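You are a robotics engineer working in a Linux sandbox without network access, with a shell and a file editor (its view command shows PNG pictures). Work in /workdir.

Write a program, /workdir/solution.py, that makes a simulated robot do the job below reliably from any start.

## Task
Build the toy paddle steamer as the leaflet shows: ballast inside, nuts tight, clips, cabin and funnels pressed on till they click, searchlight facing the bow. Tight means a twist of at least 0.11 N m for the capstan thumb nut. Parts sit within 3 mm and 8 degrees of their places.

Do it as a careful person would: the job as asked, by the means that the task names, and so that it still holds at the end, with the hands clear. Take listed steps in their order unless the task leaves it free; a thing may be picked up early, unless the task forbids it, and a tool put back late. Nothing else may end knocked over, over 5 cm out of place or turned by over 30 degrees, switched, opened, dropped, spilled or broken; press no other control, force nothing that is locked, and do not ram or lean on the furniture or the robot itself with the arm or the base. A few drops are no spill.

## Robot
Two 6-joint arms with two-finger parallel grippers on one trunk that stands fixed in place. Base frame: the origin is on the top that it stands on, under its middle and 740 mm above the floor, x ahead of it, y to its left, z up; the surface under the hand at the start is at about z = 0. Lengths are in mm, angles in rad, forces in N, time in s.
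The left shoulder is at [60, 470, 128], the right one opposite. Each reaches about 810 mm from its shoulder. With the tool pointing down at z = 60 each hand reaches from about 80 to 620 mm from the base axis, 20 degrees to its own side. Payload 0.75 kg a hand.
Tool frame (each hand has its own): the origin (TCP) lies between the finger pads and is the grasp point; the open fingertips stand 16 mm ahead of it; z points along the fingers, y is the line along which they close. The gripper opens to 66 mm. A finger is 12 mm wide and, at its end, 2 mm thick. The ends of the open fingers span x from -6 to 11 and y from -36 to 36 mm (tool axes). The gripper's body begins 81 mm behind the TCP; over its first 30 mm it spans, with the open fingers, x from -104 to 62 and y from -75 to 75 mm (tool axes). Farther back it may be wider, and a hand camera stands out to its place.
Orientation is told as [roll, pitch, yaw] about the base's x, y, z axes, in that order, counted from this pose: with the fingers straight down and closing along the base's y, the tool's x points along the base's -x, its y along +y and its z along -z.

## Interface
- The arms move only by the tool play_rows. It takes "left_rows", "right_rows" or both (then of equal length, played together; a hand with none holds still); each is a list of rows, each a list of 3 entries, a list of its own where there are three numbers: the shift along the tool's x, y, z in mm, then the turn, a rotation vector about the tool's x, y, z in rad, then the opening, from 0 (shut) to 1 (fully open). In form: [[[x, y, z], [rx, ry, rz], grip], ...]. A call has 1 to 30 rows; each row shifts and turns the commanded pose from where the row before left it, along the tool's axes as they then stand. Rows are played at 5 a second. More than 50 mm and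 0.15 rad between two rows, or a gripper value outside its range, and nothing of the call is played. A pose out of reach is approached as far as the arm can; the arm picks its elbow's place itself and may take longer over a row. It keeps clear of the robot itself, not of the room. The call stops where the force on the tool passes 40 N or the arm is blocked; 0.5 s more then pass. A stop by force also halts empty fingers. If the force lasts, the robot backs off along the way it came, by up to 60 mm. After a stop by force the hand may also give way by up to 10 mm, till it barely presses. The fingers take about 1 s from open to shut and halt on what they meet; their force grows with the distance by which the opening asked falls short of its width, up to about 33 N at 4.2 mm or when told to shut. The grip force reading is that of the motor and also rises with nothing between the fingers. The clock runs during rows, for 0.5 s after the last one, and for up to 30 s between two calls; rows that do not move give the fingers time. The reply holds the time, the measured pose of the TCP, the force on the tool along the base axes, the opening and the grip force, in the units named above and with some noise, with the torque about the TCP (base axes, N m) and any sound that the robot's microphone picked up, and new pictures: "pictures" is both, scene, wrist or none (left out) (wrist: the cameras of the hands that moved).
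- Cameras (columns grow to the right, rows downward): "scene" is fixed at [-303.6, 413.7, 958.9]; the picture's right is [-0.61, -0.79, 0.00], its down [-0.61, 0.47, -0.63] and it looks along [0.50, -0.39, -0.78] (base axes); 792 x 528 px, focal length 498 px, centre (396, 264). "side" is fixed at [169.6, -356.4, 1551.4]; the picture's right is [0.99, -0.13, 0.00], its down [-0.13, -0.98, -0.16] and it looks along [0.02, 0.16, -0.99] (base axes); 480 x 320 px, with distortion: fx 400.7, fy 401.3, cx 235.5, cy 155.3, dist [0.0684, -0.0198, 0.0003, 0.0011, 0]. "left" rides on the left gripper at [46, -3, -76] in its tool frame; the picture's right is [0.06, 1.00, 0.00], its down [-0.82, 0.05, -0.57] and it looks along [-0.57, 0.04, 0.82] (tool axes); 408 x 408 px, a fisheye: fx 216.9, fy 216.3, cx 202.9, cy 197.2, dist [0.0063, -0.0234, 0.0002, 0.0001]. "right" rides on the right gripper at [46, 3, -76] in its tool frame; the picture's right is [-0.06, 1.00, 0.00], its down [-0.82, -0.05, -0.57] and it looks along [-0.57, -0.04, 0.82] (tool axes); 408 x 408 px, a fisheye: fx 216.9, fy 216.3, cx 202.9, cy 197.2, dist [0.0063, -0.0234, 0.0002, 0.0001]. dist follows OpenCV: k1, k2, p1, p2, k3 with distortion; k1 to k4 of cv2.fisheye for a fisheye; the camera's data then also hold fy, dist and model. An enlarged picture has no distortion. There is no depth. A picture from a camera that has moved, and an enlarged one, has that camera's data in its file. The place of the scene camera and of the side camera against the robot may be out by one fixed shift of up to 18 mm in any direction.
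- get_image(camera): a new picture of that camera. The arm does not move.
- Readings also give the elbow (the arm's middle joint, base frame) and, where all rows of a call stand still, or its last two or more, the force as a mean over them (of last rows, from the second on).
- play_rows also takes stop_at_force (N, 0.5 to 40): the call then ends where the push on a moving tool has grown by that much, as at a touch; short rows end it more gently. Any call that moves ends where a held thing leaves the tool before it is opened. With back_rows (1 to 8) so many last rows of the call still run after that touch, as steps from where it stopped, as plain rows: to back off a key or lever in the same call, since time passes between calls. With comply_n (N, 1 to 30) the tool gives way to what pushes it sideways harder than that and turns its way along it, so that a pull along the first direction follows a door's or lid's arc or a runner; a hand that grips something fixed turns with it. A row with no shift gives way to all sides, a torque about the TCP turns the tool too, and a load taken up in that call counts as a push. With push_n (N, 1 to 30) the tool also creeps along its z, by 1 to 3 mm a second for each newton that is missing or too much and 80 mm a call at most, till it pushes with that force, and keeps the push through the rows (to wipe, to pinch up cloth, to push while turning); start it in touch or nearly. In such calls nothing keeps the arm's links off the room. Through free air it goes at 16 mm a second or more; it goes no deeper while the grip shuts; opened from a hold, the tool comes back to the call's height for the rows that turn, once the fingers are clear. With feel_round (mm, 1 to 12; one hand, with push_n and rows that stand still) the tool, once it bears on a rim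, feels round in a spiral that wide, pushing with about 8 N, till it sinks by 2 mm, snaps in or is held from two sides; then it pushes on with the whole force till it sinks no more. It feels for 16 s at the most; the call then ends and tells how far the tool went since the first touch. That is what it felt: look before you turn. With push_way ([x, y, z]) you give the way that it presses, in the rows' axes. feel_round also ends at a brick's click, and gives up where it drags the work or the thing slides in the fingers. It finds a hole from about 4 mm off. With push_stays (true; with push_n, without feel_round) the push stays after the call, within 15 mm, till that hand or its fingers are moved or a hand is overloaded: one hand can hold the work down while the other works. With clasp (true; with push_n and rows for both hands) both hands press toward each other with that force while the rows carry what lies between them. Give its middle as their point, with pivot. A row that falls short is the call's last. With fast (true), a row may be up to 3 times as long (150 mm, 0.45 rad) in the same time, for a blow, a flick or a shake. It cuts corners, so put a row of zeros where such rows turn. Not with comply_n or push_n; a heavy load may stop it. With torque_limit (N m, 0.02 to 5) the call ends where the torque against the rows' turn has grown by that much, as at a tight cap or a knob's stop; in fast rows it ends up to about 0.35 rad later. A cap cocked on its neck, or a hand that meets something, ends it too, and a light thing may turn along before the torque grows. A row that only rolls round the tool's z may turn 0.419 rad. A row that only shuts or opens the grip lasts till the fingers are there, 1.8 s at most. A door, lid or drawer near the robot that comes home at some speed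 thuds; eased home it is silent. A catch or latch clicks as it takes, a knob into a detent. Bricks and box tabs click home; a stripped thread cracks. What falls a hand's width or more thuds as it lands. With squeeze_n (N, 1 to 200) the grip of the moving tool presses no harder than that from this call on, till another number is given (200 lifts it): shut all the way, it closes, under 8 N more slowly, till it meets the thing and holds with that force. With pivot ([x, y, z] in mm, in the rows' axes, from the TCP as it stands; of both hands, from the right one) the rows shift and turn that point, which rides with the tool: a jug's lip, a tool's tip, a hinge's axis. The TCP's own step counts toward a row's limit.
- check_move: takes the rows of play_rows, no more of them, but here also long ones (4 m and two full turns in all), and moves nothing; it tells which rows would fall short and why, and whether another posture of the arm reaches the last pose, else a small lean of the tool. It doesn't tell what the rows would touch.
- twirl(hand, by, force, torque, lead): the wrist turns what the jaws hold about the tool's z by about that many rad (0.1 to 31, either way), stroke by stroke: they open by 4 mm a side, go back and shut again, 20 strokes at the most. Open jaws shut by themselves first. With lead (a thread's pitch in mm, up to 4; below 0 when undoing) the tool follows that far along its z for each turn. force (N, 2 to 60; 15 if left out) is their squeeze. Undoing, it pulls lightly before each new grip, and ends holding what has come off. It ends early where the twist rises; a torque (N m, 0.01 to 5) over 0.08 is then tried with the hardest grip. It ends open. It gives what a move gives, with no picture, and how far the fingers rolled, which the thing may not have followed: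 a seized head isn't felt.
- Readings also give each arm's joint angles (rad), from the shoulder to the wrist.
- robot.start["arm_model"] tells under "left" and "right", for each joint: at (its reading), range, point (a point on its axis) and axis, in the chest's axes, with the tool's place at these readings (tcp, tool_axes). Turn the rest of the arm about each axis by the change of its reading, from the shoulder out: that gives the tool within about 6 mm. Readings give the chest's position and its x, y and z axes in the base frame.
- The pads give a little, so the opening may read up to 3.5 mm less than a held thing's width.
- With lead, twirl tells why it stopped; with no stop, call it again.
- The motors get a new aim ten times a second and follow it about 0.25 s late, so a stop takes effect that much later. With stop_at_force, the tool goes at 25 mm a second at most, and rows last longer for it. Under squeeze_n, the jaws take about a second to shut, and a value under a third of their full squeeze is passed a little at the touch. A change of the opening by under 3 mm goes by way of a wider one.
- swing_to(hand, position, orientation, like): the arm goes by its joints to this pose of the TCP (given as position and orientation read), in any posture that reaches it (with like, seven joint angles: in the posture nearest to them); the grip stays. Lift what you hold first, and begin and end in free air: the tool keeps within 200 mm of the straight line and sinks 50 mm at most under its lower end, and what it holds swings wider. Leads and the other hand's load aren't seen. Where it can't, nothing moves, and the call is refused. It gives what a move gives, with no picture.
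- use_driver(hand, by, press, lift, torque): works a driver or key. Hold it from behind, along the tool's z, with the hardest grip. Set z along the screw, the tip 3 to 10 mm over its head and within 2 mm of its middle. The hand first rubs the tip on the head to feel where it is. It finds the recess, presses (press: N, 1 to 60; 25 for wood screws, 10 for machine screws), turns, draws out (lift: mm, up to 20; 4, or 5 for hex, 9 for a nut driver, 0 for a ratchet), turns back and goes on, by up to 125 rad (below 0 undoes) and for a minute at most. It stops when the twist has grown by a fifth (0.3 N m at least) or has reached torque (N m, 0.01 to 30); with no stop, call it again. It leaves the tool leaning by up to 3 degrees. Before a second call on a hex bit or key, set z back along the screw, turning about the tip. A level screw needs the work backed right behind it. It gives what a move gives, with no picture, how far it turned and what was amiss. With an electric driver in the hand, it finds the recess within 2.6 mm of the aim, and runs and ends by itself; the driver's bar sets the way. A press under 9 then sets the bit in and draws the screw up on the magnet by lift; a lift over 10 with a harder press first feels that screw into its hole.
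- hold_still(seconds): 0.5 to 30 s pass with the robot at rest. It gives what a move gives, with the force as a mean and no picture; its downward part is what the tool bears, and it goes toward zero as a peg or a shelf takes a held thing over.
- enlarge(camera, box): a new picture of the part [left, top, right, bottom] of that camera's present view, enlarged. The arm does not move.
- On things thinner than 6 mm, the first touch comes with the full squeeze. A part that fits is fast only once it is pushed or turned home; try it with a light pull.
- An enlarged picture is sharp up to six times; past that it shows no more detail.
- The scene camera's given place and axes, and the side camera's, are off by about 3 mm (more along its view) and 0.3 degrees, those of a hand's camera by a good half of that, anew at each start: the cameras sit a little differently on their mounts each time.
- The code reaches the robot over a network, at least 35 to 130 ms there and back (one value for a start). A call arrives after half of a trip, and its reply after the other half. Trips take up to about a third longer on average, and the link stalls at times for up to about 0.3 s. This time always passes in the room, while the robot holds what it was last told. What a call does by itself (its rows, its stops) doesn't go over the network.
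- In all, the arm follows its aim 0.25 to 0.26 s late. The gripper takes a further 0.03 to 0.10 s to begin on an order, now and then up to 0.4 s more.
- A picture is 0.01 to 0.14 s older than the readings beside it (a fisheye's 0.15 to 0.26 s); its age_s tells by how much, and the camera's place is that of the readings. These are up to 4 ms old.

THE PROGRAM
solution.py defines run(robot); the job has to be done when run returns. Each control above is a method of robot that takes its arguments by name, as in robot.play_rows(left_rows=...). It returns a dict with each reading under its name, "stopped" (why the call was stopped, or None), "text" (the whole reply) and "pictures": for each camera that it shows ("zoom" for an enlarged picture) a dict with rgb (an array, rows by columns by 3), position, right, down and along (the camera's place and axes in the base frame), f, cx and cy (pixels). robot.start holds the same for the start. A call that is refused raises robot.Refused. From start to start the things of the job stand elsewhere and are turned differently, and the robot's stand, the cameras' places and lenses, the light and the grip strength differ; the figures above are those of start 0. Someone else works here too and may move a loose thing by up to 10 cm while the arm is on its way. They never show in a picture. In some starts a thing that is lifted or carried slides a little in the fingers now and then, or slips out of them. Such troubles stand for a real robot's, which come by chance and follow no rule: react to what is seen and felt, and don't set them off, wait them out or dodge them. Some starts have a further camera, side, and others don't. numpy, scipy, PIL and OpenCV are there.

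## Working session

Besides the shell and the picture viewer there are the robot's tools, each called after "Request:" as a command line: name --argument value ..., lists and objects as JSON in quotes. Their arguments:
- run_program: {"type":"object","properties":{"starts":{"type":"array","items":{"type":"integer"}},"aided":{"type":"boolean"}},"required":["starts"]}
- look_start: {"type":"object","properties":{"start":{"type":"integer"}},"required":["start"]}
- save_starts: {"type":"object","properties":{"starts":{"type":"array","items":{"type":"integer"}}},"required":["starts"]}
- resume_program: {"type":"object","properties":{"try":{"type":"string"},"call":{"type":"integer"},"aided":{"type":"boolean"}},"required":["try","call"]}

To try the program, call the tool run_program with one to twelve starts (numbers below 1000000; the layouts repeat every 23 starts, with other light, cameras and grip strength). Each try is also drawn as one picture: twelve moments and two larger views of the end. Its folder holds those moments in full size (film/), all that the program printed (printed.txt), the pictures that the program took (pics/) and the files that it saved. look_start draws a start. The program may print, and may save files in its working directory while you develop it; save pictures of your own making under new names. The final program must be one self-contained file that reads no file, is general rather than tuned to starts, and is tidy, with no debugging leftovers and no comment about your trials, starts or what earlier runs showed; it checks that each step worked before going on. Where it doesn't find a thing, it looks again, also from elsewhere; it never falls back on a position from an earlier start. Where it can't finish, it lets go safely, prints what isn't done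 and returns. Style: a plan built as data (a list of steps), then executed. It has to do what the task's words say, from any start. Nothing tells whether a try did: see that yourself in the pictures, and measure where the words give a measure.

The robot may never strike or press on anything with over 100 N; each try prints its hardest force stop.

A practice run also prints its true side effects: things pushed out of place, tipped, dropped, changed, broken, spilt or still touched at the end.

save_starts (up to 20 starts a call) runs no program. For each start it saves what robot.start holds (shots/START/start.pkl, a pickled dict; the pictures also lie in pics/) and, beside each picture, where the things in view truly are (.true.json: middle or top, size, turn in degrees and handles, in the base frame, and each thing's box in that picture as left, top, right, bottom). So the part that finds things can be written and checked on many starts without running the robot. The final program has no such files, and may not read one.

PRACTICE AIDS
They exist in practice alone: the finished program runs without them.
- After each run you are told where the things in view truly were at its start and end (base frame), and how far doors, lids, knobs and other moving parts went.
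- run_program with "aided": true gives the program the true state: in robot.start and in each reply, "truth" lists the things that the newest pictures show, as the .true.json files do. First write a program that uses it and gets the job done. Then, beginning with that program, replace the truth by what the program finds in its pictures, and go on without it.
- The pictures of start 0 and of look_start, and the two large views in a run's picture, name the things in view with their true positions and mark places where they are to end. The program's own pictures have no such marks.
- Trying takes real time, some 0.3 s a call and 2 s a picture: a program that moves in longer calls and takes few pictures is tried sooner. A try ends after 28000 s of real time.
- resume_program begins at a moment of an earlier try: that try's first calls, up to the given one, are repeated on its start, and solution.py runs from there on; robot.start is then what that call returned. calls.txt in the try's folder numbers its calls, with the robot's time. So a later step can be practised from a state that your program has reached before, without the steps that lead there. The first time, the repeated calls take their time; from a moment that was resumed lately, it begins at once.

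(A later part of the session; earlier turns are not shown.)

```bash
cd /workdir; cat src/d_arm.py src/e_search.py
```

```text
# ---------------------------------------------------------------- arms

STIFFNESS = np.array([160.0, 200.0, 400.0, 58.0, 145.0, 14.0]) * 1000   # N mm per rad, joint by joint
SLACK = np.array([1.8, 16.0, 6.0, 1.5, 2.2, 2.0]) / 1000                # half of each joint's friction band, rad
OFFSET_SPREAD = np.array([1.0, 2.0, 2.0, 3.0, 3.0, 3.0]) * DEG          # how far the joints may be from their readings
FULL_OPENING = 66.0


class Trouble(Exception):
    """A step cannot go on as planned."""


class NoWay(Trouble):
    """The arm has not moved, as it finds no clear way."""


class Lost(Trouble):
    """The part has left the fingers."""


class Listening:
    """The robot, with a count of the snap fits that its microphone has heard take and come loose."""

    def __init__(self, robot):
        self.robot, self.start, self.snaps, self.pops = robot, robot.start, 0, 0

    def call(self, control, **arguments):
        try:
            reply = getattr(self.robot, control)(**arguments)
        except self.robot.Refused as refusal:
            raise Trouble(f"the robot refuses: {refusal}") from refusal
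        heard = " ".join(line for line in reply.get("text", "").splitlines() if line.startswith("heard"))
        self.snaps += heard.count("snap")
        self.pops += heard.count("pop")
        return reply

    def picture(self, camera, box=None):
        if box is None:
            return self.call("get_image", camera=camera)["pictures"][camera]
        return self.call("enlarge", camera=camera, box=box)["pictures"]["zoom"]


def turned(axis, angles):
    c, s = np.cos(angles), np.sin(angles)
    R = np.zeros(np.shape(angles) + (3, 3))
    i, j = (axis + 1) % 3, (axis + 2) % 3
    R[..., axis, axis], R[..., i, i], R[..., j, j], R[..., j, i], R[..., i, j] = 1, c, c, s, -s
    return R


class Chain:
    """Base turn, two links and a roll-pitch-roll wrist. All joints at zero point straight up."""

    def __init__(self, model, chest, tool):
        used = [i for i, axis in enumerate(model["axis"]) if norm(np.array(axis)) > 0.5]
        points = apply(chest, np.array(model["point"])[used])
        self.shoulder = points[1]
        self.upper, self.fore = norm(points[2] - points[1]), norm(points[4] - points[2])
        self.hand = norm(apply(chest, model["tcp"]) - points[4])
        rest = np.array(model["at"])[used]
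        signs = np.sign(np.sum(self.jacobian(self.solve(tool))[3:].T * np.array(model["axis"])[used], axis=1))
        q = self.solve(tool, signs * rest)
        limits = q[:, None] + signs[:, None] * (np.array(model["range"])[used] - rest[:, None])
        self.low, self.high = limits.min(axis=1), limits.max(axis=1)
        self.joints = lambda readings: q + signs * (np.array(readings)[used] - rest)

    def frames(self, q):
        """Each joint's axes after its turn, and the elbow, wrist and tool points."""
        axes = [turned(2, q[..., 0])]
        for i, axis in enumerate((1, 1, 2, 1, 2), 1):
            axes.append(axes[-1] @ turned(axis, q[..., i]))
        elbow = self.shoulder + self.upper * axes[1][..., 2]
        wrist = elbow + self.fore * axes[2][..., 2]
        return axes, elbow, wrist, wrist + self.hand * axes[5][..., 2]

    def forward(self, q):
        axes, _, _, tip = self.frames(q)
        T = np.zeros(q.shape[:-1] + (4, 4))
        T[..., :3, :3], T[..., :3, 3], T[..., 3, 3] = axes[5], tip, 1
        return T

    def jacobian(self, q, point=None):
        axes, elbow, wrist, tip = self.frames(q)
        spins = np.array([R[:, k] for R, k in zip(axes, (2, 1, 1, 2, 1, 2))])
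        pivots = np.array([self.shoulder, self.shoulder, elbow, wrist, wrist, wrist])
        return np.c_[np.cross(spins, (tip if point is None else point) - pivots), spins].T

    def solve(self, T, near=None):
        """Joint angles for tool poses, elbow up; not a number where they are out of reach."""
        w = T[..., :3, 3] - self.hand * T[..., :3, 2] - self.shoulder
        cosine = (np.sum(w ** 2, axis=-1) - self.upper ** 2 - self.fore ** 2) / (2 * self.upper * self.fore)
        bend = np.where(np.abs(cosine) < 1, np.arccos(np.clip(cosine, -1, 1)), np.nan)
        turn = np.arctan2(w[..., 1], w[..., 0])
        lean = (np.arctan2(np.hypot(w[..., 0], w[..., 1]), w[..., 2])
                - np.arctan2(self.fore * np.sin(bend), self.upper + self.fore * cosine))
        R = np.swapaxes(turned(2, turn) @ turned(1, lean + bend), -1, -2) @ T[..., :3, :3]
        q = np.stack([turn, lean, bend, np.arctan2(R[..., 1, 2], R[..., 0, 2]),
                      np.arccos(np.clip(R[..., 2, 2], -1, 1)), np.arctan2(R[..., 2, 1], -R[..., 2, 0])], axis=-1)
        return q if near is None else near + wrap(q - near)

    def room(self, q):
        """How far the joints are from their limits and from stretched postures, in rad; below 0 if beyond."""
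        room = np.minimum(q - np.maximum(self.low, [-2.1, -9, 0.3, -1.6, 0.2, -9]),
                          np.minimum(self.high, [2.1, 9, 9, 1.6, 9, 9]) - q).min(axis=-1)
        return np.nan_to_num(room, nan=-1.0)

    def elbow_corners(self, q):
        """Two points at the upper arm's far end, which stands out behind the elbow."""
        axes, elbow, _, _ = self.frames(q)
        return elbow[..., None, :] + np.array([[-59, 25, -12], [-59, -25, -12]]) @ np.swapaxes(axes[1], -1, -2)


def between(A, B, count):
    """Poses along the straight way from A to B, without A."""
    step = gap(A, B)
    return np.array([nudged(A, step * k / count) for k in range(1, count + 1)])


class Arm:
    """One arm. Poses and joint angles are the true ones as far as the offsets are known."""

    def __init__(self, robot, side):
        self.robot, self.side, start = robot, side, robot.start
        chest = pose(start["chest position"], np.array(start["chest axes"]).T)
        self.chain = Chain(start["arm_model"][side], chest, self.told_pose(start))
        self.lens = View(start["pictures"][side])
        self.told_mount = inv(self.told_pose(start)) @ self.lens.T
        self.mount = self.told_mount.copy()
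        self.offsets = np.zeros(6)
        self.opening, self.wood = 1.0, None
        self.read(start)
        self.forget_aim()

    def told_pose(self, reply):
        axes = Rotation.from_euler("xyz", reply[self.side + "_orientation"]).as_matrix() @ DOWNWARD
        return pose(reply[self.side + "_position"], axes)

    def read(self, reply):
        angles = self.chain.joints(reply[self.side + "_joint angles"])
        solved = self.chain.solve(self.told_pose(reply), angles)
        self.told = solved if np.all(np.abs(solved - angles) < 0.05) else angles
        self.width = reply[self.side + "_gripper_width"]
        self.force = np.array(reply.get(self.side + "_mean force", reply[self.side + "_force"]))
        self.twist = -self.told_pose(reply)[:3, 2] @ reply[self.side + "_wrist_torque"]
        self.reply = reply  # dev
        trace(self)  # dev

    @property
    def q(self):
        return self.told + self.offsets

    @property
    def tool(self):
        return self.chain.forward(self.q)

    def wound_up(self):
        """How far the motors' aim lies beyond the first three joints, from the force they report."""
        wrist = self.chain.frames(self.told)[2]
        return -self.chain.jacobian(self.told, wrist)[:3].T @ self.force / STIFFNESS

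    def forget_aim(self):
        """After a stop the motors' aim is no longer the one sent: reckon it anew."""
        self.aim = self.told + self.wound_up()
        self.edges = np.array([-SLACK, SLACK])
        self.heading = np.zeros(6)

    def send(self, aims, rest=1, **options):
        """Play the motors' aims, one a row where the row limits allow it. Returns why it stopped, if it did."""
        rows, before = [], self.chain.forward(self.aim)
        for T in self.chain.forward(np.array(aims)):
            step = gap(before, T)
            count = int(max(norm(step[:3]) / 49, norm(step[3:]) / 0.147)) + 1
            for after in between(before, T, count):
                row = inv(before) @ after
                rows.append([row[:3, 3].tolist(), rotvec(row).tolist(), self.opening])
                before = after
        return self.play(rows, aims[-1], rest, **options)

    def roll(self, angle, pace=0.41, rest=2, **options):
        """Turn the last joint alone, by at most the pace a row."""
        count = int(abs(angle) / pace) + 1
        self.heading[5] = np.sign(angle)
        rows = [[[0, 0, 0], [0, 0, angle / count], self.opening]] * count
        return self.play(rows, self.aim + angle * np.eye(6)[5], rest, **options)

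    def play(self, rows, aim, rest, **options):
        rows = rows + [[[0, 0, 0], [0, 0, 0], self.opening]] * rest
        for first in range(0, len(rows), 30):
            reply = self.robot.call("play_rows", **{self.side + "_rows": rows[first:first + 30]}, **options)
            self.aim = np.array(aim)
            self.read(reply)
            if reply["stopped"]:
                self.forget_aim()
                return reply["stopped"]
        if np.any(np.abs(self.aim - self.told - self.wound_up()) > 0.15):
            self.forget_aim()
        return None

    def follow(self, path, rest=1, free=True):
        """Go along joint angles, always aiming past them by the friction that is in the way."""
        path, start = np.array(path) - self.offsets, self.told
        heading, lead, aims, turns = self.heading, self.aim - self.told, [], np.zeros(6, bool)
        moving = np.zeros(6, bool)
        for before, after in zip([start, *path], path):
            ahead = (after if len(path) > 12 else path[-1]) - before
            now = np.abs(ahead) > 0.0003
            turns = np.where(now, np.sign(ahead) != heading, turns) | (turns & (len(path) <= 12))
            heading = np.where(now, np.sign(ahead), heading)
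            lead = np.where(now, np.where(heading > 0, self.edges[1], self.edges[0]), lead)
            moving |= now
            if not aims and turns.any():
                aims.append(start + lead)
            aims.append(after + lead)
        self.heading = heading
        stopped = self.send(aims, rest)
        if free and not stopped and self.heading.any():
            self.learn_friction(moving, turns & (np.abs(path[-1] - start) < 0.06))
        return stopped

    def learn_friction(self, moved, turned_back):
        """A joint that has just moved rests at one edge of its friction band."""
        for j in np.flatnonzero(moved):
            this = int(self.heading[j] > 0)
            change = self.aim[j] - self.told[j] - self.edges[this, j]
            width = self.edges[1, j] - self.edges[0, j] + self.heading[j] * change * turned_back[j]
            self.edges[this, j] += change
            self.edges[1 - this, j] = self.edges[this, j] - self.heading[j] * np.clip(width, 0.6 * SLACK[j], 3 * SLACK[j])

    def line(self, T, speed=150.0, rest=2, free=True):
        step = gap(self.tool, T)
        count = int(max(norm(step[:3]), 300 * norm(step[3:])) / (0.2 * speed)) + 1
        path = self.chain.solve(between(self.tool, T, count), self.q)
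        if self.chain.room(path[-1]) < -0.1 or np.isnan(path).any():
            raise Trouble("a pose is out of reach")
        return self.follow(path, rest, free)

    def settle(self, T, within=1.2, speed=60.0, tries=3):
        """Bring the tool to a pose, correcting until the readings agree."""
        for _ in range(tries):
            if self.line(T, speed, rest=3):
                raise Trouble("the arm was stopped on its way")
            miss = gap(self.tool, T)
            if max(norm(miss[:3]), 80 * norm(miss[3:])) < within:
                break

    def rise(self, height):
        """Go straight up, or by the shoulder where the arm cannot."""
        try:
            self.line(lifted(self.tool, height), speed=80)
        except Trouble:
            self.dip(self.tool[:3, 3], -height)

    def wrist_turn(self, point, step):
        """The turns of the wrist's joints that shift a point of the tool in x and y and turn the tool about z."""
        return np.r_[0, 0, 0, np.linalg.solve(self.chain.jacobian(self.q, point)[[0, 1, 5], 3:], step)]

    def nudge(self, point, step):
        """A fine correction by the wrist alone, whose joints have the least friction."""
        return self.follow([self.q + self.wrist_turn(point, step)], rest=3)

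    def relax(self):
        """Take the aim of the shoulder and elbow into the middle of their friction, where they do not creep."""
        middle = self.told + self.edges.mean(axis=0)
        self.send([self.aim + (middle - self.aim) * [0, 1, 0.5, 0, 0, 0]], rest=2)

    def way_down(self, point):
        """How a point of the tool moves per mm that it sinks when the shoulder alone turns, and that turn."""
        swing = self.chain.jacobian(self.q, point)[:3, 1]
        return swing / -swing[2], -1 / swing[2]

    def dip(self, point, depth, straight_after=np.inf, rest=3):
        """Lower or raise a point of the tool by the shoulder alone: with the other joints at rest it strays least.

        Past a given depth the wrist makes up for the shoulder's arc.
        """
        way, turn = self.way_down(point)
        sunk = np.linspace(0, depth, int(abs(depth) / 4) + 2)
        aims = self.aim + np.maximum(sunk - straight_after, 0)[:, None] * self.wrist_turn(point, [-way[0], -way[1], 0])
        aims[:, 1] = self.told[1] + self.edges[int(depth > 0), 1] + sunk * turn
        self.heading[1] = np.sign(depth)
        return self.send(aims, rest)

    def wiggle(self, point, angle):
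        """Turn to and fro about the upright through a point, so that a part bearing on a rim can slide in."""
        turn = self.wrist_turn(point, [0, 0, angle])
        self.heading = np.zeros(6)
        return self.send([self.aim + share * turn for share in (0.5, 1, 1, 0, -1, -1, 0, 0.6, 0, -0.3, 0)], rest=3)

    def pressing(self, point, force):
        """The motors' aim at which the tool, resting as it is, pushes with a force at a point."""
        lead = self.chain.jacobian(self.q, point)[:3].T @ force / STIFFNESS
        return self.told + self.edges.mean(axis=0) + lead + np.clip(lead, -SLACK, SLACK)

    def press(self, point, newtons, rest=3):
        self.heading = np.zeros(6)
        return self.send(np.linspace(self.aim, self.pressing(point, -newtons * UP), 5)[1:], rest)

    def ease(self):
        """Stop pushing, and stay."""
        self.heading = np.zeros(6)
        self.send(np.linspace(self.aim, self.told + self.edges.mean(axis=0), 3)[1:])

    def grip(self, width, **options):
        self.opening = float(np.clip(width / FULL_OPENING, 0, 1))
        self.send([self.aim], **options)

    def camera(self, q=None):
        return self.chain.forward(self.q if q is None else q) @ self.mount

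    def fingers(self):
        return [(mesh, self.tool @ at(y=side * self.width / 2)) for mesh, side in zip(FINGERS, (1, -1))]

    def links(self):
        """Rough bodies of the whole arm, which hide the table from the fixed camera."""
        axes, elbow, _, tip = self.chain.frames(self.q)
        origins = self.chain.shoulder, self.chain.shoulder, elbow, tip
        return [(mesh, pose(origin, axes[k])) for mesh, origin, k in zip(LINKS, origins, (0, 1, 2, 5))]

    def placed(self, picture):
        view = View(picture, self.wood)
        view.told = self.chain.solve(view.T @ inv(self.told_mount), self.told)
        if not np.all(np.abs(view.told - self.told) < 0.05):
            view.told = self.told
        view.T, view.fingers = self.camera(view.told + self.offsets), self.fingers()
        return view

    def look(self, points=None, margin=6.0):
        """A picture of the hand's camera: the whole of it, or enlarged round some points."""
        self.lens.T = self.camera()
        box = None if points is None else self.lens.box(points, margin)
        whole = box is None or box[2] - box[0] > 0.75 * self.lens.size[0]
        return self.placed(self.robot.picture(self.side, None if whole else box))


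# ---------------------------------------------------------------- finding things in pictures

class Thing:
    """Something on the table at pose T. A fitted part also has its place in the boat's frame."""

    def __init__(self, name, T, score=1.0):
        self.name, self.mesh, self.T, self.score = name, MESHES[name], T, score
        self.place, self.tight = None, False

    @property
    def body(self):
        return self.mesh, self.T

    @property
    def screen(self):
        """The body as it hides others; a tray is sunk a little, lest its floor hide what stands on it."""
        return self.mesh, lifted(self.T, -3.5 if self.name.endswith("tray") else 0)

    @property
    def middle(self):
        return apply(self.T, self.mesh.middle)

    def distance(self, points):
        """From points to the boxes round this thing; below 0 inside."""
        local = apply(inv(self.T), points)[..., None, :]
        out = np.maximum(self.mesh.boxes[:, 0] - local, local - self.mesh.boxes[:, 1])
        return (norm(np.maximum(out, 0)) + np.minimum(out.max(axis=-1), 0)).min(axis=-1)

    def overlaps(self, other):
        return any(np.mean(a.distance(apply(b.T, b.mesh.spots[:60])) < -1.5) > 0.15 for a, b in ((self, other), (other, self)))


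def floor_level(point, things):
    """The height of the tray, or of the part of the boat, that is under a point."""
    levels = [0.0]
    for thing in things:
        local, (low, high) = apply(inv(thing.T), point), np.swapaxes(thing.mesh.boxes, 0, 1)
        if thing.name.endswith("tray") and np.all(np.abs(local[:2]) < (151, 136)):
            levels.append(4.0)
        elif thing.place is not None:
            under = np.all((low[:, :2] < local[:2]) & (local[:2] < high[:, :2]), axis=1) & (high[:, 2] < local[2] + 8)
            levels.extend(thing.T[2, 3] + high[under, 2])
    return max(levels)


def turnings(name):
    """Upright attitudes of a kind of thing that look different."""
    order = KINDS[name].order
    if name in ("leaflet", "hull tray", "fittings tray"):
        return [at(yaw=a * DEG) for a in range(-20, 21, 5)]
    return [at(yaw=a * DEG) for a in np.arange(0, 360 / order, 7.5)] if order else [at()]


def places_to_try(view, name, things, screens, region):
    """Points at the height of the thing's middle round which the picture shows its paint."""
    kind, mesh = KINDS[name], MESHES[name]
    grid = TABLE.reshape(-1, 3) + mesh.middle[2] * UP
    if region is not None:
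        grid = grid[norm(grid[:, :2] - region[0][:2]) < region[1]]
    grid = grid[view.shows(view.project(grid), 0)]
    if not len(grid):
        return grid
    small = view.cache.setdefault("small", view.shrunk(np.median([view.scale(p) for p in grid[::97]]) / 0.7))
    pixels, scale = small.project(grid), small.scale(np.median(grid, axis=0))
    paint = small.paint(kind.paint)
    if kind.paint == "black":
        size = 2 * int(22 * scale) + 1
        paint = paint - cv2.morphologyEx(paint, cv2.MORPH_OPEN, np.ones((size, size)))
    if kind.paint == "tan":
        size = 2 * int(90 * scale) + 1
        paint = paint * np.minimum(3 * cv2.blur(small.paint("grey"), (size, size)), 1)
    size = 2 * int(np.ptp(mesh.points, axis=0).min() / 4 * scale) + 1
    grid = grid[sample(cv2.blur(paint, (size, size)), pixels) > 0.4]
    if kind.paint in ("white", "steel"):
        size = 2 * int(mesh.radius / 2 * scale) + 1
        grid = grid[sample(cv2.blur(sum(edge_maps(small)), (size, size)), small.project(grid)) > 0.12]
    return grid[in_sight(view, grid, screens)]


def judge(view, name, T, screens, floor, belief=firmness(8, 2, 1.5, 8)):
    """Fit a guess to the picture; the thing's score tells how well edges and paint agree."""
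    mesh = MESHES[name]
    middle, grain = apply(T, mesh.middle), max(mesh.radius / 25, 0.8)
    part = view.crop(middle, mesh.radius + 4 * grain).shrunk(view.scale(middle) * grain / 2.5)
    fit = Fit([part], alone(mesh), T, belief, screens=screens, reach=(2.5 * grain, grain), count=200)
    paint, share = paint_match(part, mesh, fit.T, screens)
    if KINDS[name].paint in ("red", "yellow", "black"):
        paint *= 1 - 0.7 * spill(part, mesh, fit.T, KINDS[name].paint)
    if name == "ballast":
        paint *= min(0.3 + spill(part, mesh, fit.T, "wood or grey" if floor else "wood"), 1.0)
    return Thing(name, fit.T, min(fit.support, fit.all_round, 1.0) * paint * min(share / 0.6, 1.0))


def hunt(view, name, things, screens=(), region=None, attitudes=None):
    """Likely poses of a kind of thing in a view, apart from the things that are known."""
    mesh, found = MESHES[name], []
    screens = list(screens) + [thing.screen for thing in things]
    seeds = places_to_try(view, name, things, screens, region)
    while len(seeds):
        reach = max(0.09 * norm(seeds[0] - view.T[:3, 3]), mesh.radius)
        near = seeds[norm(seeds - seeds[0]) < 1.6 * reach]
        middle = (near.min(axis=0) + near.max(axis=0)) / 2
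        radius = np.abs(near - middle).max() + 0.3 * mesh.radius + 4
        seeds = seeds[norm(seeds - seeds[0]) >= 1.6 * reach]
        poses = []
        for A in attitudes or turnings(name):
            points = apply(A, mesh.points)
            foot = np.r_[apply(A, mesh.middle)[:2], points[:, 2].min()]
            poses.append(at(*middle[:2], floor_level(middle, things) + KINDS[name].perch) @ at(*-foot) @ A)
        for rank in slide(view, mesh, poses, radius, peaks=8 if mesh.radius > 100 else 1 + (radius > mesh.radius), rivals=3):
            tried = [judge(view, name, T, screens, floor_level(T[:3, 3], things))
                     for score, T in rank if score > max(0.1, 0.7 * rank[0][0])]
            found += sorted(tried, key=lambda thing: -thing.score)[:1]
    kept = []
    for thing in sorted(found, key=lambda thing: -thing.score):
        if not any(norm(thing.middle - other.middle) < mesh.radius for other in kept) \
                and not any(thing.overlaps(other) for other in things if not other.name.endswith("tray")):
            kept.append(thing)
    return kept
```

```bash
cd /workdir; cat src/f_bench.py
```

```text
# ---------------------------------------------------------------- what is where, and the ways round it

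POSTS = np.array([(0, 0, 52, 45), (0, 0, 42, 100), (-15, 0, 24, 500),      # the robot's own: x, y, radius, top
                  (60, 470, 112, 25), (60, 470, 87, 200), (60, -470, 112, 25), (60, -470, 87, 200)], float)
ALCOVE = np.array([[-420.0, -312.0], [375.0, 988.0]])   # the table's corners, between walls, from the fittings tray
SHELF_HEIGHT = 640.0
SURE = 0.68
LEANS = np.array([0, 10, -10, 20, -20, 30, -30, 40, -40, 50, -50]) * DEG


def distance_to(cells):
    """How far each cell of the table is from the nearest of these, in mm."""
    return 5 * np.minimum(cv2.distanceTransform((~cells).astype(np.uint8), cv2.DIST_L2, 3), 200)


def on_map(values, points):
    """A map of the table, read at some points."""
    return sample(values.astype(np.float32), (points[..., 1::-1] - TABLE[0, 0, 1::-1]) / 5)


def hand_balls(opening):
    """Balls (x, y, z, radius in the tool's frame) that cover the hand."""
    sections = [(16.7, -1.5, 9, 0, 1, 0), (9, -4.5, 10.5, 0.7, 5, 0.3), (0, -8, 12, 1.5, 10, 1), (-10, -11, 13, 3, 15, 2),
                (-23, -15, 15, 5, 21, 3), (-38, -22, 25, 6, 24, 4), (-55, -28, 28, 7, 28, 6)]
    fingers = [(x, side * (opening / 2 + y), z, r) for z, x0, x1, y0, y1, r in sections
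               for x in np.linspace(x0, x1, 3 if z > -20 else 4) for y in (y0, y1) for side in (1, -1)]
    body = [(x, y, -89, 14) for x in np.linspace(-27, 54, 5) for y in np.linspace(-67, 67, 8)]
    bump = [(x, y, -97, 16) for x in (-50, -72, -94) for y in (-18, 0, 18)]
    return np.array(fingers + body + bump + [(52, 0, -84, 22), (0, 0, -135, 50), (0, 0, -200, 45)])


def grasp_pose(name, yaw, lean):
    """The tool's pose in the frame of a part that it holds."""
    kind = KINDS[name]
    pad = 0.0 if name == "nut" else 3.0
    return at(0, 0, kind.height, yaw) @ pose(axes=rot([0, lean, 0]) @ DOWNWARD) @ at(-pad, 0, kind.deep - FINGER_LENGTH)


def roomy_opening(name):
    return min(KINDS[name].width + (8 if name == "ballast" else 11), FULL_OPENING)


def variants(name):
    """Turns about z that leave a part as it is."""
    order = 24 if name == "crown" else KINDS[name].order or 24
    return np.array([at(yaw=k * 2 * PI / order) for k in range(order)])


class Bench:
    """The things on the table, and which of its cells have been seen bare."""

    def __init__(self):
        self.things, self.walls = [], np.array([[-100.0, -570.0], [670.0, 570.0]])
        self.bare = np.zeros(TABLE.shape[:2], bool)
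        self.clutter = np.full(TABLE.shape[:2], 999.0, np.float32)
        self.shunned = []

    def named(self, name):
        return [thing for thing in self.things if thing.name == name]

    def loose(self):
        return [thing for thing in self.things if thing.name in PARTS and thing.place is None]

    def screens(self, without=()):
        return [thing.screen for thing in self.things if thing not in without and thing.score >= 0.5]

    def wanted(self):
        return [name for name in PARTS if sum(thing.score >= SURE for thing in self.named(name)) < KINDS[name].count]

    def likeliest(self, name):
        """The loose parts of a kind, without the rivals that are left over."""
        ranked = sorted(self.named(name), key=lambda thing: (thing.place is None, -thing.score))
        return [thing for thing in ranked[:KINDS[name].count] if thing.place is None]

    def search(self, view, screens=(), region=None, names=None):
        """Look for the parts that are missing or in doubt, large ones first; the likeliest and one rival are kept."""
        names = self.wanted() if names is None else names
        for group in (PARTS[:4], PARTS[4:]):
            sure = [thing for thing in self.things if thing.score >= SURE]
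            found = [thing for name in group if name in names for thing in hunt(view, name, sure, screens, region)
                     if self.to_posts(thing.middle) > 0 and self.to_walls(thing.middle) > 20]
            doubtful = [thing for thing in self.things if thing.score < SURE]
            self.things = sure
            for thing in sorted(found + doubtful, key=lambda thing: -thing.score):
                kin = self.named(thing.name)
                needed = len(kin) < KINDS[thing.name].count
                rival = len(kin) == KINDS[thing.name].count and thing.score > max(0.55, min(other.score for other in kin) - 0.15)
                if thing.score > 0.4 and (needed or rival) and not any(
                        thing.overlaps(other) for other in self.things if not other.name.endswith("tray")):
                    self.things.append(thing)

    def mark_bare(self, view, screens=()):
        on_tray = np.zeros(self.bare.shape, bool)
        for tray in self.named("hull tray") + self.named("fittings tray"):
            on_tray |= np.all(np.abs(apply(inv(tray.T), TABLE)[..., :2]) < (156, 141), axis=-1)
        small = view.shrunk(view.size[0] / 800)
        pixels = small.project(TABLE)
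        wood, grey = (sample(small.paint(name), pixels) > 0.3 for name in ("wood", "grey"))
        bare = (wood | (grey & on_tray & (sample(small.paint("black"), pixels) < 0.9))) & small.shows(pixels)
        bare &= norm(TABLE - view.T[:3, 3]) < 2 * view.T[2, 3]
        bare[bare] = in_sight(view, TABLE[bare], screens)
        self.bare |= bare

    def unexplained(self, margin, least):
        """Patches, at least so many cells wide, that were neither seen bare nor lie at a known thing."""
        cells = ~self.bare & (self.clearance(TABLE + UP * 12, trays=False, clutter=False, doubts=False) > margin)
        return cv2.morphologyEx(cells.astype(np.uint8), cv2.MORPH_OPEN, np.ones((least, least))) > 0

    def mark_clutter(self):
        """Whatever else stands at the back of the table is taken to be tall."""
        self.clutter = distance_to(self.unexplained(25, 6) & (TABLE[..., 0] > self.walls[1, 0] - 125))

    def to_walls(self, points):
        return np.minimum((self.walls[1] - points[..., :2]).min(axis=-1), points[..., 1] - self.walls[0, 1])

    @staticmethod
    def to_posts(points):
        return np.min([np.maximum(norm(points[..., :2] - (x, y)) - radius, points[..., 2] - top) for x, y, radius, top in POSTS], axis=0)

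    def elbow_room(self, arm, q):
        return self.to_walls(arm.chain.elbow_corners(q)).min(axis=-1) - 32

    def clearance(self, points, without=(), trays=True, clutter=True, doubts=True):
        """The distance from points to the nearest thing, post or wall; exact up to 60 mm."""
        flat = points.reshape(-1, 3)
        room = np.min([self.to_walls(flat), self.to_posts(flat), SHELF_HEIGHT - flat[:, 2]], axis=0)
        if clutter:
            room = np.minimum(room, np.maximum(on_map(self.clutter, flat) - 5, flat[:, 2] - 170))
        for thing in self.things:
            if thing in without or (thing.name.endswith("tray") and not trays) or (thing.score < SURE and not doubts):
                continue
            local = apply(inv(thing.T), flat)
            low, high = thing.mesh.boxes[:, 0].min(axis=0), thing.mesh.boxes[:, 1].max(axis=0)
            near = np.flatnonzero(norm(np.maximum(np.maximum(low - local, local - high), 0)) < np.minimum(room, 60))
            room[near] = np.minimum(room[near], thing.distance(flat[near]))
        return room.reshape(points.shape[:-1])

    def margins(self, tools, balls, without=()):
        """For each tool pose, the room that each ball has."""
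        points = balls[:, :3] @ np.swapaxes(tools[..., :3, :3], -1, -2) + tools[..., None, :3, 3]
        return np.minimum(self.clearance(points, without), points[..., 2] + 2) - balls[:, 3]

    def costs(self, arm, tools, opening, rise, without=()):
        """How awkward it is to come down onto each tool pose: near the joints' limits or things, or tried in vain."""
        tools = np.array(tools)
        flat = tools.reshape(-1, 4, 4)
        stages = np.repeat(flat[:, None], 3, axis=1)
        stages[..., 2, 3] += [0, min(rise, 25), rise]
        q = arm.chain.solve(stages)
        room = np.minimum(arm.chain.room(q), np.nan_to_num(self.elbow_room(arm, q)) / 150).min(axis=1)
        cost = np.where(room > 0.03, (np.maximum(0.3 - room, 0) / 0.15) ** 2, np.inf)
        fit = np.flatnonzero(np.isfinite(cost))
        if len(fit):
            balls = hand_balls(opening)
            margin = self.margins(stages[fit, :2], balls, without).min(axis=1)
            wanted = 3 + 0.7 * np.minimum(balls[:, 3], 10)
            cost[fit] += np.sum(0.4 * np.clip(1 - margin / wanted, 0, 1) ** 2 + 3 * np.maximum(-margin, 0), axis=1)
            cost[fit] += 0.03 * q[fit, 0, 5] ** 2
        for T in self.shunned:
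            cost += 5 * (norm(flat[:, :3, 3] - T[:3, 3]) < 25) * (norm((flat - T)[:, :3, :3].reshape(-1, 9)) < 0.4)
        return cost.reshape(tools.shape[:-2])

    def grasp_costs(self, arm, name, T, rise, without=(), leans=LEANS):
        """Costs by lean and yaw of holding a part at pose T."""
        grasps = np.array([[grasp_pose(name, yaw, lean) for yaw in KINDS[name].yaws] for lean in leans])
        return self.costs(arm, T @ grasps, roomy_opening(name), rise, without) + (leans[:, None] / (20 * DEG)) ** 2

    def route(self, arm, goal, load=None):
        """Joint angles from here to the goal, as low as leaves room for the hand and what it carries."""
        balls = hand_balls(FULL_OPENING)
        balls = balls if load is None else np.r_[balls, load]
        start, best = arm.q, None
        ends = self.margins(arm.chain.forward(np.array([start, goal])), balls).min(axis=1)
        for swing_in, height, pull_in in itertools.product((0, 1), (0, 150, 190, 230, 270, 310, 350), (1.0, 0.8, 1.4)):
            corners = [raised(arm.chain, q, height, pull_in) for q in (start, goal)]
            inward = [q + (np.clip(q[0], *sorted(-np.sign(arm.chain.shoulder[1]) * np.array([0.35, 1.0]))) - q[0]) * np.eye(6)[0]
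                      for q in corners]
            corners = [start, corners[0], *inward * swing_in, corners[1], goal]
            legs = [steps(arm.chain, a, b) for a, b in zip(corners, corners[1:])]
            path = np.concatenate([steps(arm.chain, a, b, 0.5) for a, b in zip(corners, corners[1:])])
            tools = arm.chain.forward(path)
            away = norm(tools[:, None, :2, 3] - arm.chain.forward(np.array([start, goal]))[:, :2, 3])
            lowest = (tools[:, 2:3, :3] @ balls[:, :3].T)[:, 0].min(axis=1) + tools[:, 2, 3]
            needed = np.minimum(np.min(ends - 4 + 0.5 * away, axis=1), 25)
            spare = min(np.min(self.margins(tools, balls).min(axis=1) - needed),
                        np.min(lowest - np.minimum(1.2 * away.min(axis=1), 100)),
                        3 * (self.elbow_room(arm, path).min() - min(self.elbow_room(arm, np.array([start, goal])).min() - 2, 10)))
            if best is None or spare > best[0]:
                best = spare, np.concatenate([np.r_[leg, leg[-1:]] for leg, a in zip(legs, corners) if norm(leg[-1] - a) > 1e-6] or legs)
            if spare >= 0:
                break
        if best[0] < 0: log("route", spare=best[0], start=start, goal=goal, side=arm.side)  # dev
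        if best[0] < -20:
            raise NoWay("there is no clear way for the arm")
        return best[1]

    def viewpoints(self, arm, point, distance, leans=(0, 15, -15, 30, -30, 45, -45)):
        """Joint angles from which the hand's camera sees a point beyond the fingertips, and their leans."""
        turns = [(yaw, lean * DEG) for lean in leans for yaw in np.arange(16) * PI / 8]
        stand_off = at(*(-arm.mount[:3, 3] - distance * unit(np.array([-0.08, 0, 1]))))
        tools = np.array([at(*point, yaw) @ pose(axes=rot([0, lean, 0]) @ DOWNWARD) @ stand_off for yaw, lean in turns])
        q = arm.chain.solve(tools)
        fit = np.flatnonzero((arm.chain.room(q) > 0.08) & (self.elbow_room(arm, q) > 15))
        fit = fit[self.margins(tools[fit], hand_balls(FULL_OPENING)).min(axis=1) > 30] if len(fit) else fit
        return q[fit], np.abs(turns)[fit, 1]

    def relay_spots(self, thing, arms):
        """Bare places that these arms reach, the best first; for each, the poses in which the thing has room there."""
        floor = np.minimum(self.side_room(TABLE, thing), distance_to(self.unexplained(10, 4)))
        grid, order = TABLE[16:110:2, ::2].reshape(-1, 3), KINDS[thing.name].order
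        yaws = np.arange(0, 360 / order, 30) * DEG if order in (1, 2, 4) else np.zeros(1)
        rim = thing.mesh.points[np.argmax(thing.mesh.points[:, :2] @ circle(1, 16).T, axis=0)]
        footprint = np.r_[rim, (rim + np.roll(rim, 1, axis=0)) / 2, thing.mesh.spots[:50]]
        room = np.array([on_map(floor, grid[:, None] + apply(at(yaw=yaw), footprint)).min(axis=1) for yaw in yaws])
        reach = np.array([norm(grid[:, :2] - arm.chain.shoulder[:2]) for arm in arms])
        worth = np.minimum(room.max(axis=0), 45) - 0.4 * np.maximum(reach.max(axis=0) - 490, 0) - 0.4 * np.maximum(260 - reach.min(axis=0), 0)
        worth = worth - 0.01 * norm(grid - thing.T[:3, 3]) - 1000 * (room.max(axis=0) < 6)
        for _ in range(6):
            best = np.argmax(worth)
            if worth[best] > -100:
                yield [at(*grid[best, :2], floor_level(grid[best], self.things), yaw) for yaw in yaws[room[:, best] >= 6]]
            worth[norm(grid - grid[best]) < 45] = -1000

    def side_room(self, points, without):
        """The level distance from points on a floor to whatever stands on it."""
        room = np.minimum(self.to_walls(points) - 40, self.to_posts(points))
        for thing in self.things:
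            boxes = thing.mesh.boxes[thing.mesh.boxes[:, 1, 2] > 5] if thing.name.endswith("tray") else thing.mesh.boxes
            local = apply(inv(thing.T), points)[..., None, :2]
            if thing is not without:
                room = np.minimum(room, norm(np.maximum(np.maximum(boxes[:, 0, :2] - local, local - boxes[:, 1, :2]), 0)).min(axis=-1))
        return room


def raised(chain, q, height, pull_in):
    """The posture with the tool lifted to a height, and its reach scaled as asked or as far as needed."""
    T = chain.forward(q)
    if T[2, 3] >= height and pull_in == 1:
        return q
    out = (T[:3, 3] - chain.shoulder) * [1, 1, 0]
    for share in np.arange(np.clip(pull_in, min(280 / norm(out), 1), max(400 / norm(out), 1)), 0.5, -0.04):
        lift = chain.solve(pose(T[:3, 3] - (1 - share) * out + max(height - T[2, 3], 0) * UP, T[:3, :3]), q)
        if chain.room(lift) > min(chain.room(q), 0.1) - 0.03:
            return lift
    return q - [0, 0.3, 0, 0, 0, 0]


def steps(chain, a, b, share=1.0):
    """Joint angles from a to b, without a, no farther apart than a share of the longest row."""
    tools = chain.forward(np.linspace(a, b, 9))
    length = max(norm(np.diff(tools[:, :3, 3], axis=0)).max() / 44, norm(np.diff(tools[:, :3, :3], axis=0).reshape(8, 9)).max() / 0.195)
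    return np.linspace(a, b, int(8 * length / share) + 2)[1:]
```

```bash
cd /workdir; cat dev/logs.py dev/run11.py dev/st.py dev/lg.py dev/ed.py dev/sl.sh; cat dev/build.py
```

```text
import pickle,time,traceback,os,sys
np.set_printoptions(precision=2,suppress=True,linewidth=200)
STATE=dict(calls=0,t=0.0)
def say(*a):
    with open('log.txt','a') as f: print(*a,file=f)
class Counted:
    def __init__(s,robot): s._r=robot
    def __getattr__(s,k):
        v=getattr(s._r,k)
        if not callable(v) or k=='Refused': return v
        def call(**kw):
            STATE['calls']+=1;r=v(**kw);STATE['t']=r.get('time_s',STATE['t'])
            if r.get('stopped'): say('   STOPPED',k,r['stopped'][:150],[(x,r[x]) for x in r if x.endswith(('position','_force','angles')) and x[:5] in('left_','right') and 'grasp' not in x and (x[:4] in str(list(kw)) or x[:4] in str(kw.get('hand')))])
            extra=[l for l in r.get('text','').splitlines() if (k in('play_rows',) or l.startswith('heard')) and not l.startswith(('left_','right_','time_s','chest','left joints allow','right joints allow','stops so far','stopped in'))]
            if extra: say('   TEXT',' / '.join(extra)[:300],k,STATE['calls'])
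            return r
        return call
def log(tag,**kw):
    line=' '.join(f'{k}={(np.array(v).round(2).tolist() if isinstance(v,(np.ndarray,list,float,tuple)) else v)}'.replace(', ',',') for k,v in kw.items() if k not in('view','things','T','tool','held'))
    if 'things' in kw: kw['things']=[(t.name,t.T,t.score) for t in kw['things']]
    if 'view' in kw:
        v=kw['view'];kw['view']={k:x for k,x in v.__dict__.items() if k not in('rgb','cache','fingers','robot')}
        kw['view']['fingerT']=[T for _,T in getattr(v,'fingers',[])]
        kw['view']['jpg']=cv2.imencode('.jpg',v.rgb[...,::-1],[cv2.IMWRITE_JPEG_QUALITY,96,cv2.IMWRITE_JPEG_SAMPLING_FACTOR,cv2.IMWRITE_JPEG_SAMPLING_FACTOR_444])[1]
    STATE['n']=STATE.get('n',-1)+1
    say(f"#{STATE['n']} t{STATE['t']:.0f} c{STATE['calls']} {tag} {line}")
    with open('log.pkl','ab') as f: pickle.dump((tag,kw),f)
def save_state(job,k):
    d=dict(arms=[{x:v for x,v in a.__dict__.items() if x in('mount','told_mount','offsets','opening','wood','aim','edges','heading','told','width','force')} for a in job.arms],
      things=[(t.name,t.T,t.score,t.place,[l for l,x in job.fitted.items() if x is t]) for t in job.bench.things],bare=job.bench.bare,clutter=job.bench.clutter,walls=job.bench.walls,shift=job.scene_shift,calls=STATE['calls'],step=k,sprung=job.sprung())
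    pickle.dump(d,open(f'state{k}.pkl','wb'));say(f'== step {k} {PLAN[k].label if k<len(PLAN) else ""} call {STATE["calls"]} t {STATE["t"]:.0f} cpu {time.process_time():.0f}')
def load_state(robot,folder,k):
    import types
    d=pickle.load(open(f'{folder}/state{k}.pkl','rb'));job=Builder(types.SimpleNamespace(start=pickle.load(open(f'{folder}/start.pkl','rb'))));job.robot.robot=robot
    for a,x in zip(job.arms,d['arms']): a.__dict__.update(x)
    for n,T,s,p,l in d['things']:
        t=Thing(n,T,s);t.place=p;job.bench.things.append(t)
        for x in l: job.fitted[x]=t
    job.bench.bare,job.bench.clutter,job.scene_shift=d['bare'],d['clutter'],d['shift'];job.hull=job.fitted['hull'];job.bench.walls=d.get('walls',job.bench.walls);job.unheard=job.sprung()-d.get('sprung',0);STATE['calls']=d['calls']
    return job
def guarded(f):
    def run(robot):
        try: f(robot)
        except Exception as e:
            say(traceback.format_exc());print('FAILED',repr(e)[:150],traceback.extract_tb(e.__traceback__)[-1][1:3])
        print(f'cpu {time.process_time():.0f} mem',__import__('resource').getrusage(0).ru_maxrss//1024)
    return run
def trace(a):
    with open('trace.pkl','ab') as f: pickle.dump(dict(c=STATE['calls'],t=STATE['t'],side=a.side,told=a.told,aim=getattr(a,'aim',None),edges=np.array(getattr(a,'edges',0)),force=a.force,torque=a.reply.get(a.side+'_wrist_torque'),width=a.width,tool=a.tool,grasp=a.reply.get(a.side+'_grasp_force')),f)
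@guarded
def run(robot):
    pickle.dump(dict(robot.start),open('start.pkl','wb'));job=Builder(Counted(robot))
    job.survey()
    say([(t.name,t.T[:2,3].round().tolist(),round(t.score,2)) for t in job.bench.things],job.bench.wanted())
    for k,step in enumerate(PLAN):
        save_state(job,k);job.do(step)
    save_state(job,k+1);job.stand_clear();print('done; unheard',job.unheard,'snaps',job.robot.snaps,'pops',job.robot.pops)
# st.py RUN [starts] [step=k] : per-step summary of a run's logs
import sys,re,glob
run=sys.argv[1];only=[a[5:] for a in sys.argv if a.startswith('step=')];starts=[a for a in sys.argv[2:] if a.isdigit()]
files=[f'/workdir/runs/{run}_start{s}/log.txt' for s in starts] or sorted(glob.glob(f'/workdir/runs/{run}_start*/log.txt'))
rows={}
def num(l,k): return eval(re.search(k+r'=(\[.*?\]|\S+)',l).group(1))
for f in files:
    s=f.split('start')[1].split('/')[0];step=None
    for l in open(f):
        if l.startswith('=='): step=' '.join(l.split()[2:-6]);rows.setdefault(step,{})[s]=[];continue
        if step is None: continue
        o=rows[step][s];w=l.split()
        if l.startswith('   STOPPED'): o.append('STOP:'+l.split('): ')[-1][:22])
        if 'heard: ' in l and 'TEXT' in l: o.append(l.split('heard: ')[1].split(' play_rows')[0].strip().upper())
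        if not l.startswith('#'): continue
        if w[3]=='stud': m=num(l,'moved');o.append(f"st{num(l,'rating'):.1f}[{m[0]:.1f},{m[1]:.1f}]")
        if w[3]=='again': o.append('again:'+w[4][5:]+str(num(l,'newtons'))+'>'+str(num(l,'sprung')))
        if w[3]=='findboat': o.append('FB')
        if w[3]=='plan': o.append(re.search(r'side=(.)',l).group(1).upper()+f"{num(l,'cost'):.0f}/{num(l,'lean'):.0f}"+('' if 'relay=None' in l else '>'))
        if w[3]=='trim': m=num(l,'miss');o.append(f"|t{num(l,'tries')}:{(m[0]**2+m[1]**2)**.5:.1f}")
        if w[3]=='dip': m=num(l,'miss');o.append(f"({m[0]:.1f},{m[1]:.1f},{m[2]:.0f})")
        if w[3]=='press': o.append(f"p{num(l,'left'):.1f}")
        if w[3]=='seat': t=num(l,'turn');o.append(f"S[{num(l,'support'):.2f} {num(l,'across'):.1f} {num(l,'along'):.1f} {sum(x*x for x in t)**.5:.0f}]")
        if w[3]=='trouble': o.append('!'+l.split('what=')[1].strip()[:45])
        if w[3]=='tight': o.append('T'+str(num(l,'twists')[-5:]))
for step,r in rows.items():
    if only and step.split()[0] not in only[0].split(','): continue
    print(step)
    for s,o in r.items(): print(f'  {s:>3}',' '.join(o)[:330])
exec(open('/workdir/dev/lib.py').read())
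def entries(folder):
    out=[]
    with open(f'/workdir/runs/{folder}/log.pkl','rb') as f:
        while True:
            try: out.append(pickle.load(f))
            except (EOFError,pickle.UnpicklingError): return out
def view_of(kw):
    v=View.__new__(View);d=dict(kw['view']);v.rgb=cv2.imdecode(d.pop('jpg'),1)[...,::-1].copy();v.fingers=list(zip(FINGERS,d.pop('fingerT')));v.__dict__.update(d);v.cache={};return v
def picture(tag,kw,size=None,lines=True):
    v=view_of(kw);k=size/v.size[0]
    im=cv2.resize(v.rgb,None,fx=k,fy=k,interpolation=cv2.INTER_CUBIC if k>1 else cv2.INTER_AREA)
    if not lines: return im
    bodies=[]
    if 'things' in kw: bodies=[(MESHES[n],T) for n,T,s in kw['things']]
    elif 'T' in kw: bodies=[(MESHES[kw.get('name','hull')],kw['T'])]
    held=[(MESHES[kw['hname']],kw['held'])] if 'held' in kw else []
    for b in bodies:
        try: draw(v,[b],v.fingers+held+[x for x in bodies if x is not b and x[0] not in (MESHES['hull tray'],MESHES['fittings tray'])],k,im,count=500)
        except Exception as e: pass
    for b in held: draw(v,[b],v.fingers,k,im,col=(255,0,255),count=500)
    if 'things' in kw and tag in('scene','inspect'):
        for n,T,s in kw['things']:
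            u=v.project(T[:3,3])*k
            if np.all(np.abs(u)<5000): cv2.putText(im,f'{n} {s:.2f}',(int(u[0])+8,int(u[1])+18),0,.45,(255,255,0),1,cv2.LINE_AA)
    return im
if __name__=='__main__' and len(sys.argv)>2 and sys.argv[0].endswith('lg.py'):
    # lg.py folder n1 n2 ... | folder:n ...
    n=sum(a.isdigit() for a in sys.argv[1:]);ims=[];folder=None;cache={};lines=True;W=1600
    for a in sys.argv[1:]:
        if a=='raw': lines=False;continue
        if a.startswith('w='): W=int(a[2:]);continue
        if '_start' in a: folder=a;continue
        if folder not in cache: cache[folder]=entries(folder)
        cols=min(n,{4:2 if W<1300 else 4,5:3,6:3,9:3}.get(n,4));a=max(i for i in range(int(a)+1) if 'view' in cache[folder][i][1]);tag,kw=cache[folder][a];im=picture(tag,kw,min(W//cols,1600 if tag=='scene' else 800),lines=lines)
        cv2.putText(im,f'{folder[:3]}/{folder[9:]} #{a} {tag}',(5,15),0,.5,(255,255,255),1,cv2.LINE_AA);ims.append(im)
    h,w=ims[0].shape[:2]
    ims=[cv2.resize(i,(w,h),interpolation=cv2.INTER_AREA) for i in ims];ims+=[ims[0]*0]*(-len(ims)%cols)
    cv2.imwrite('/workdir/pics/m.png',np.vstack([np.hstack(ims[i:i+cols]) for i in range(0,len(ims),cols)])[...,::-1])
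def pic(path):
    d=json.load(open(path.replace('.png','.json')));d['rgb']=cv2.imread(path)[...,::-1].copy();return d
class Fake:
    def __init__(s,folder,n): s.f,s.n=folder,n
    def get_image(s,camera): return dict(pictures=dict(scene=pic(f'{s.f}/pics/{s.n:03d}_scene.png')))
    def enlarge(s,camera,box): s.n+=1;return dict(pictures=dict(zoom=pic(f'{s.f}/pics/{s.n:03d}_zoom.png')))
def restored(folder,state,shot=None):
    g=dict(globals());exec(open('/workdir/dev/logs.py').read(),g);folder='/workdir/runs/'+folder
    n=None if shot is None else sorted(int(os.path.basename(p)[:-10]) for p in glob.glob(folder+'/pics/*_scene.png'))[shot]
    job=g['load_state'](Fake(folder,n),folder,state)
    if shot is None: return job
    job.park=lambda a:None
    for a in job.arms: a.told=job.parking(a)-a.offsets
    return job,job.scene_view()
def edit(p,*pairs):
    p='/workdir/'+p;s=open(p).read()
    for a,b in pairs:
        if isinstance(a,tuple):
            i=s.index(a[0]);j=s.index(a[1],i) if a[1] else len(s);s=s[:i]+b+s[j:]
        else:
            assert s.count(a)==1,(p,a,s.count(a));s=s.replace(a,b)
    open(p,'w').write(s)
#!/bin/bash
# sl.sh run start [from-pattern]
grep -v "calibrate\|^  File\|^     \|^    [a-z~^]\|Traceback\|^$" /workdir/runs/$1_start$2/log.txt | sed -e 's/name=//; s/\.0\([], ]\)/\1/g; s/-0\([],]\)/0\1/g; s/ hname=.*//; s/ text=$//' | cut -c1-${W:-200}
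import sys,glob,re
# usage: build.py final | build.py [extra dev files...]
final=sys.argv[1:]==['final']
s=''.join(open(f).read() for f in sorted(glob.glob('/workdir/src/*.py')))
if final: s=''.join(l for l in s.splitlines(True) if not l.rstrip().endswith('# dev'))
else: s+=''.join('\n\n'+open(f).read() for f in sys.argv[1:])
compile(s,'solution.py','exec');open('/workdir/solution.py','w').write(s);print(len(s.splitlines()),'lines')
```

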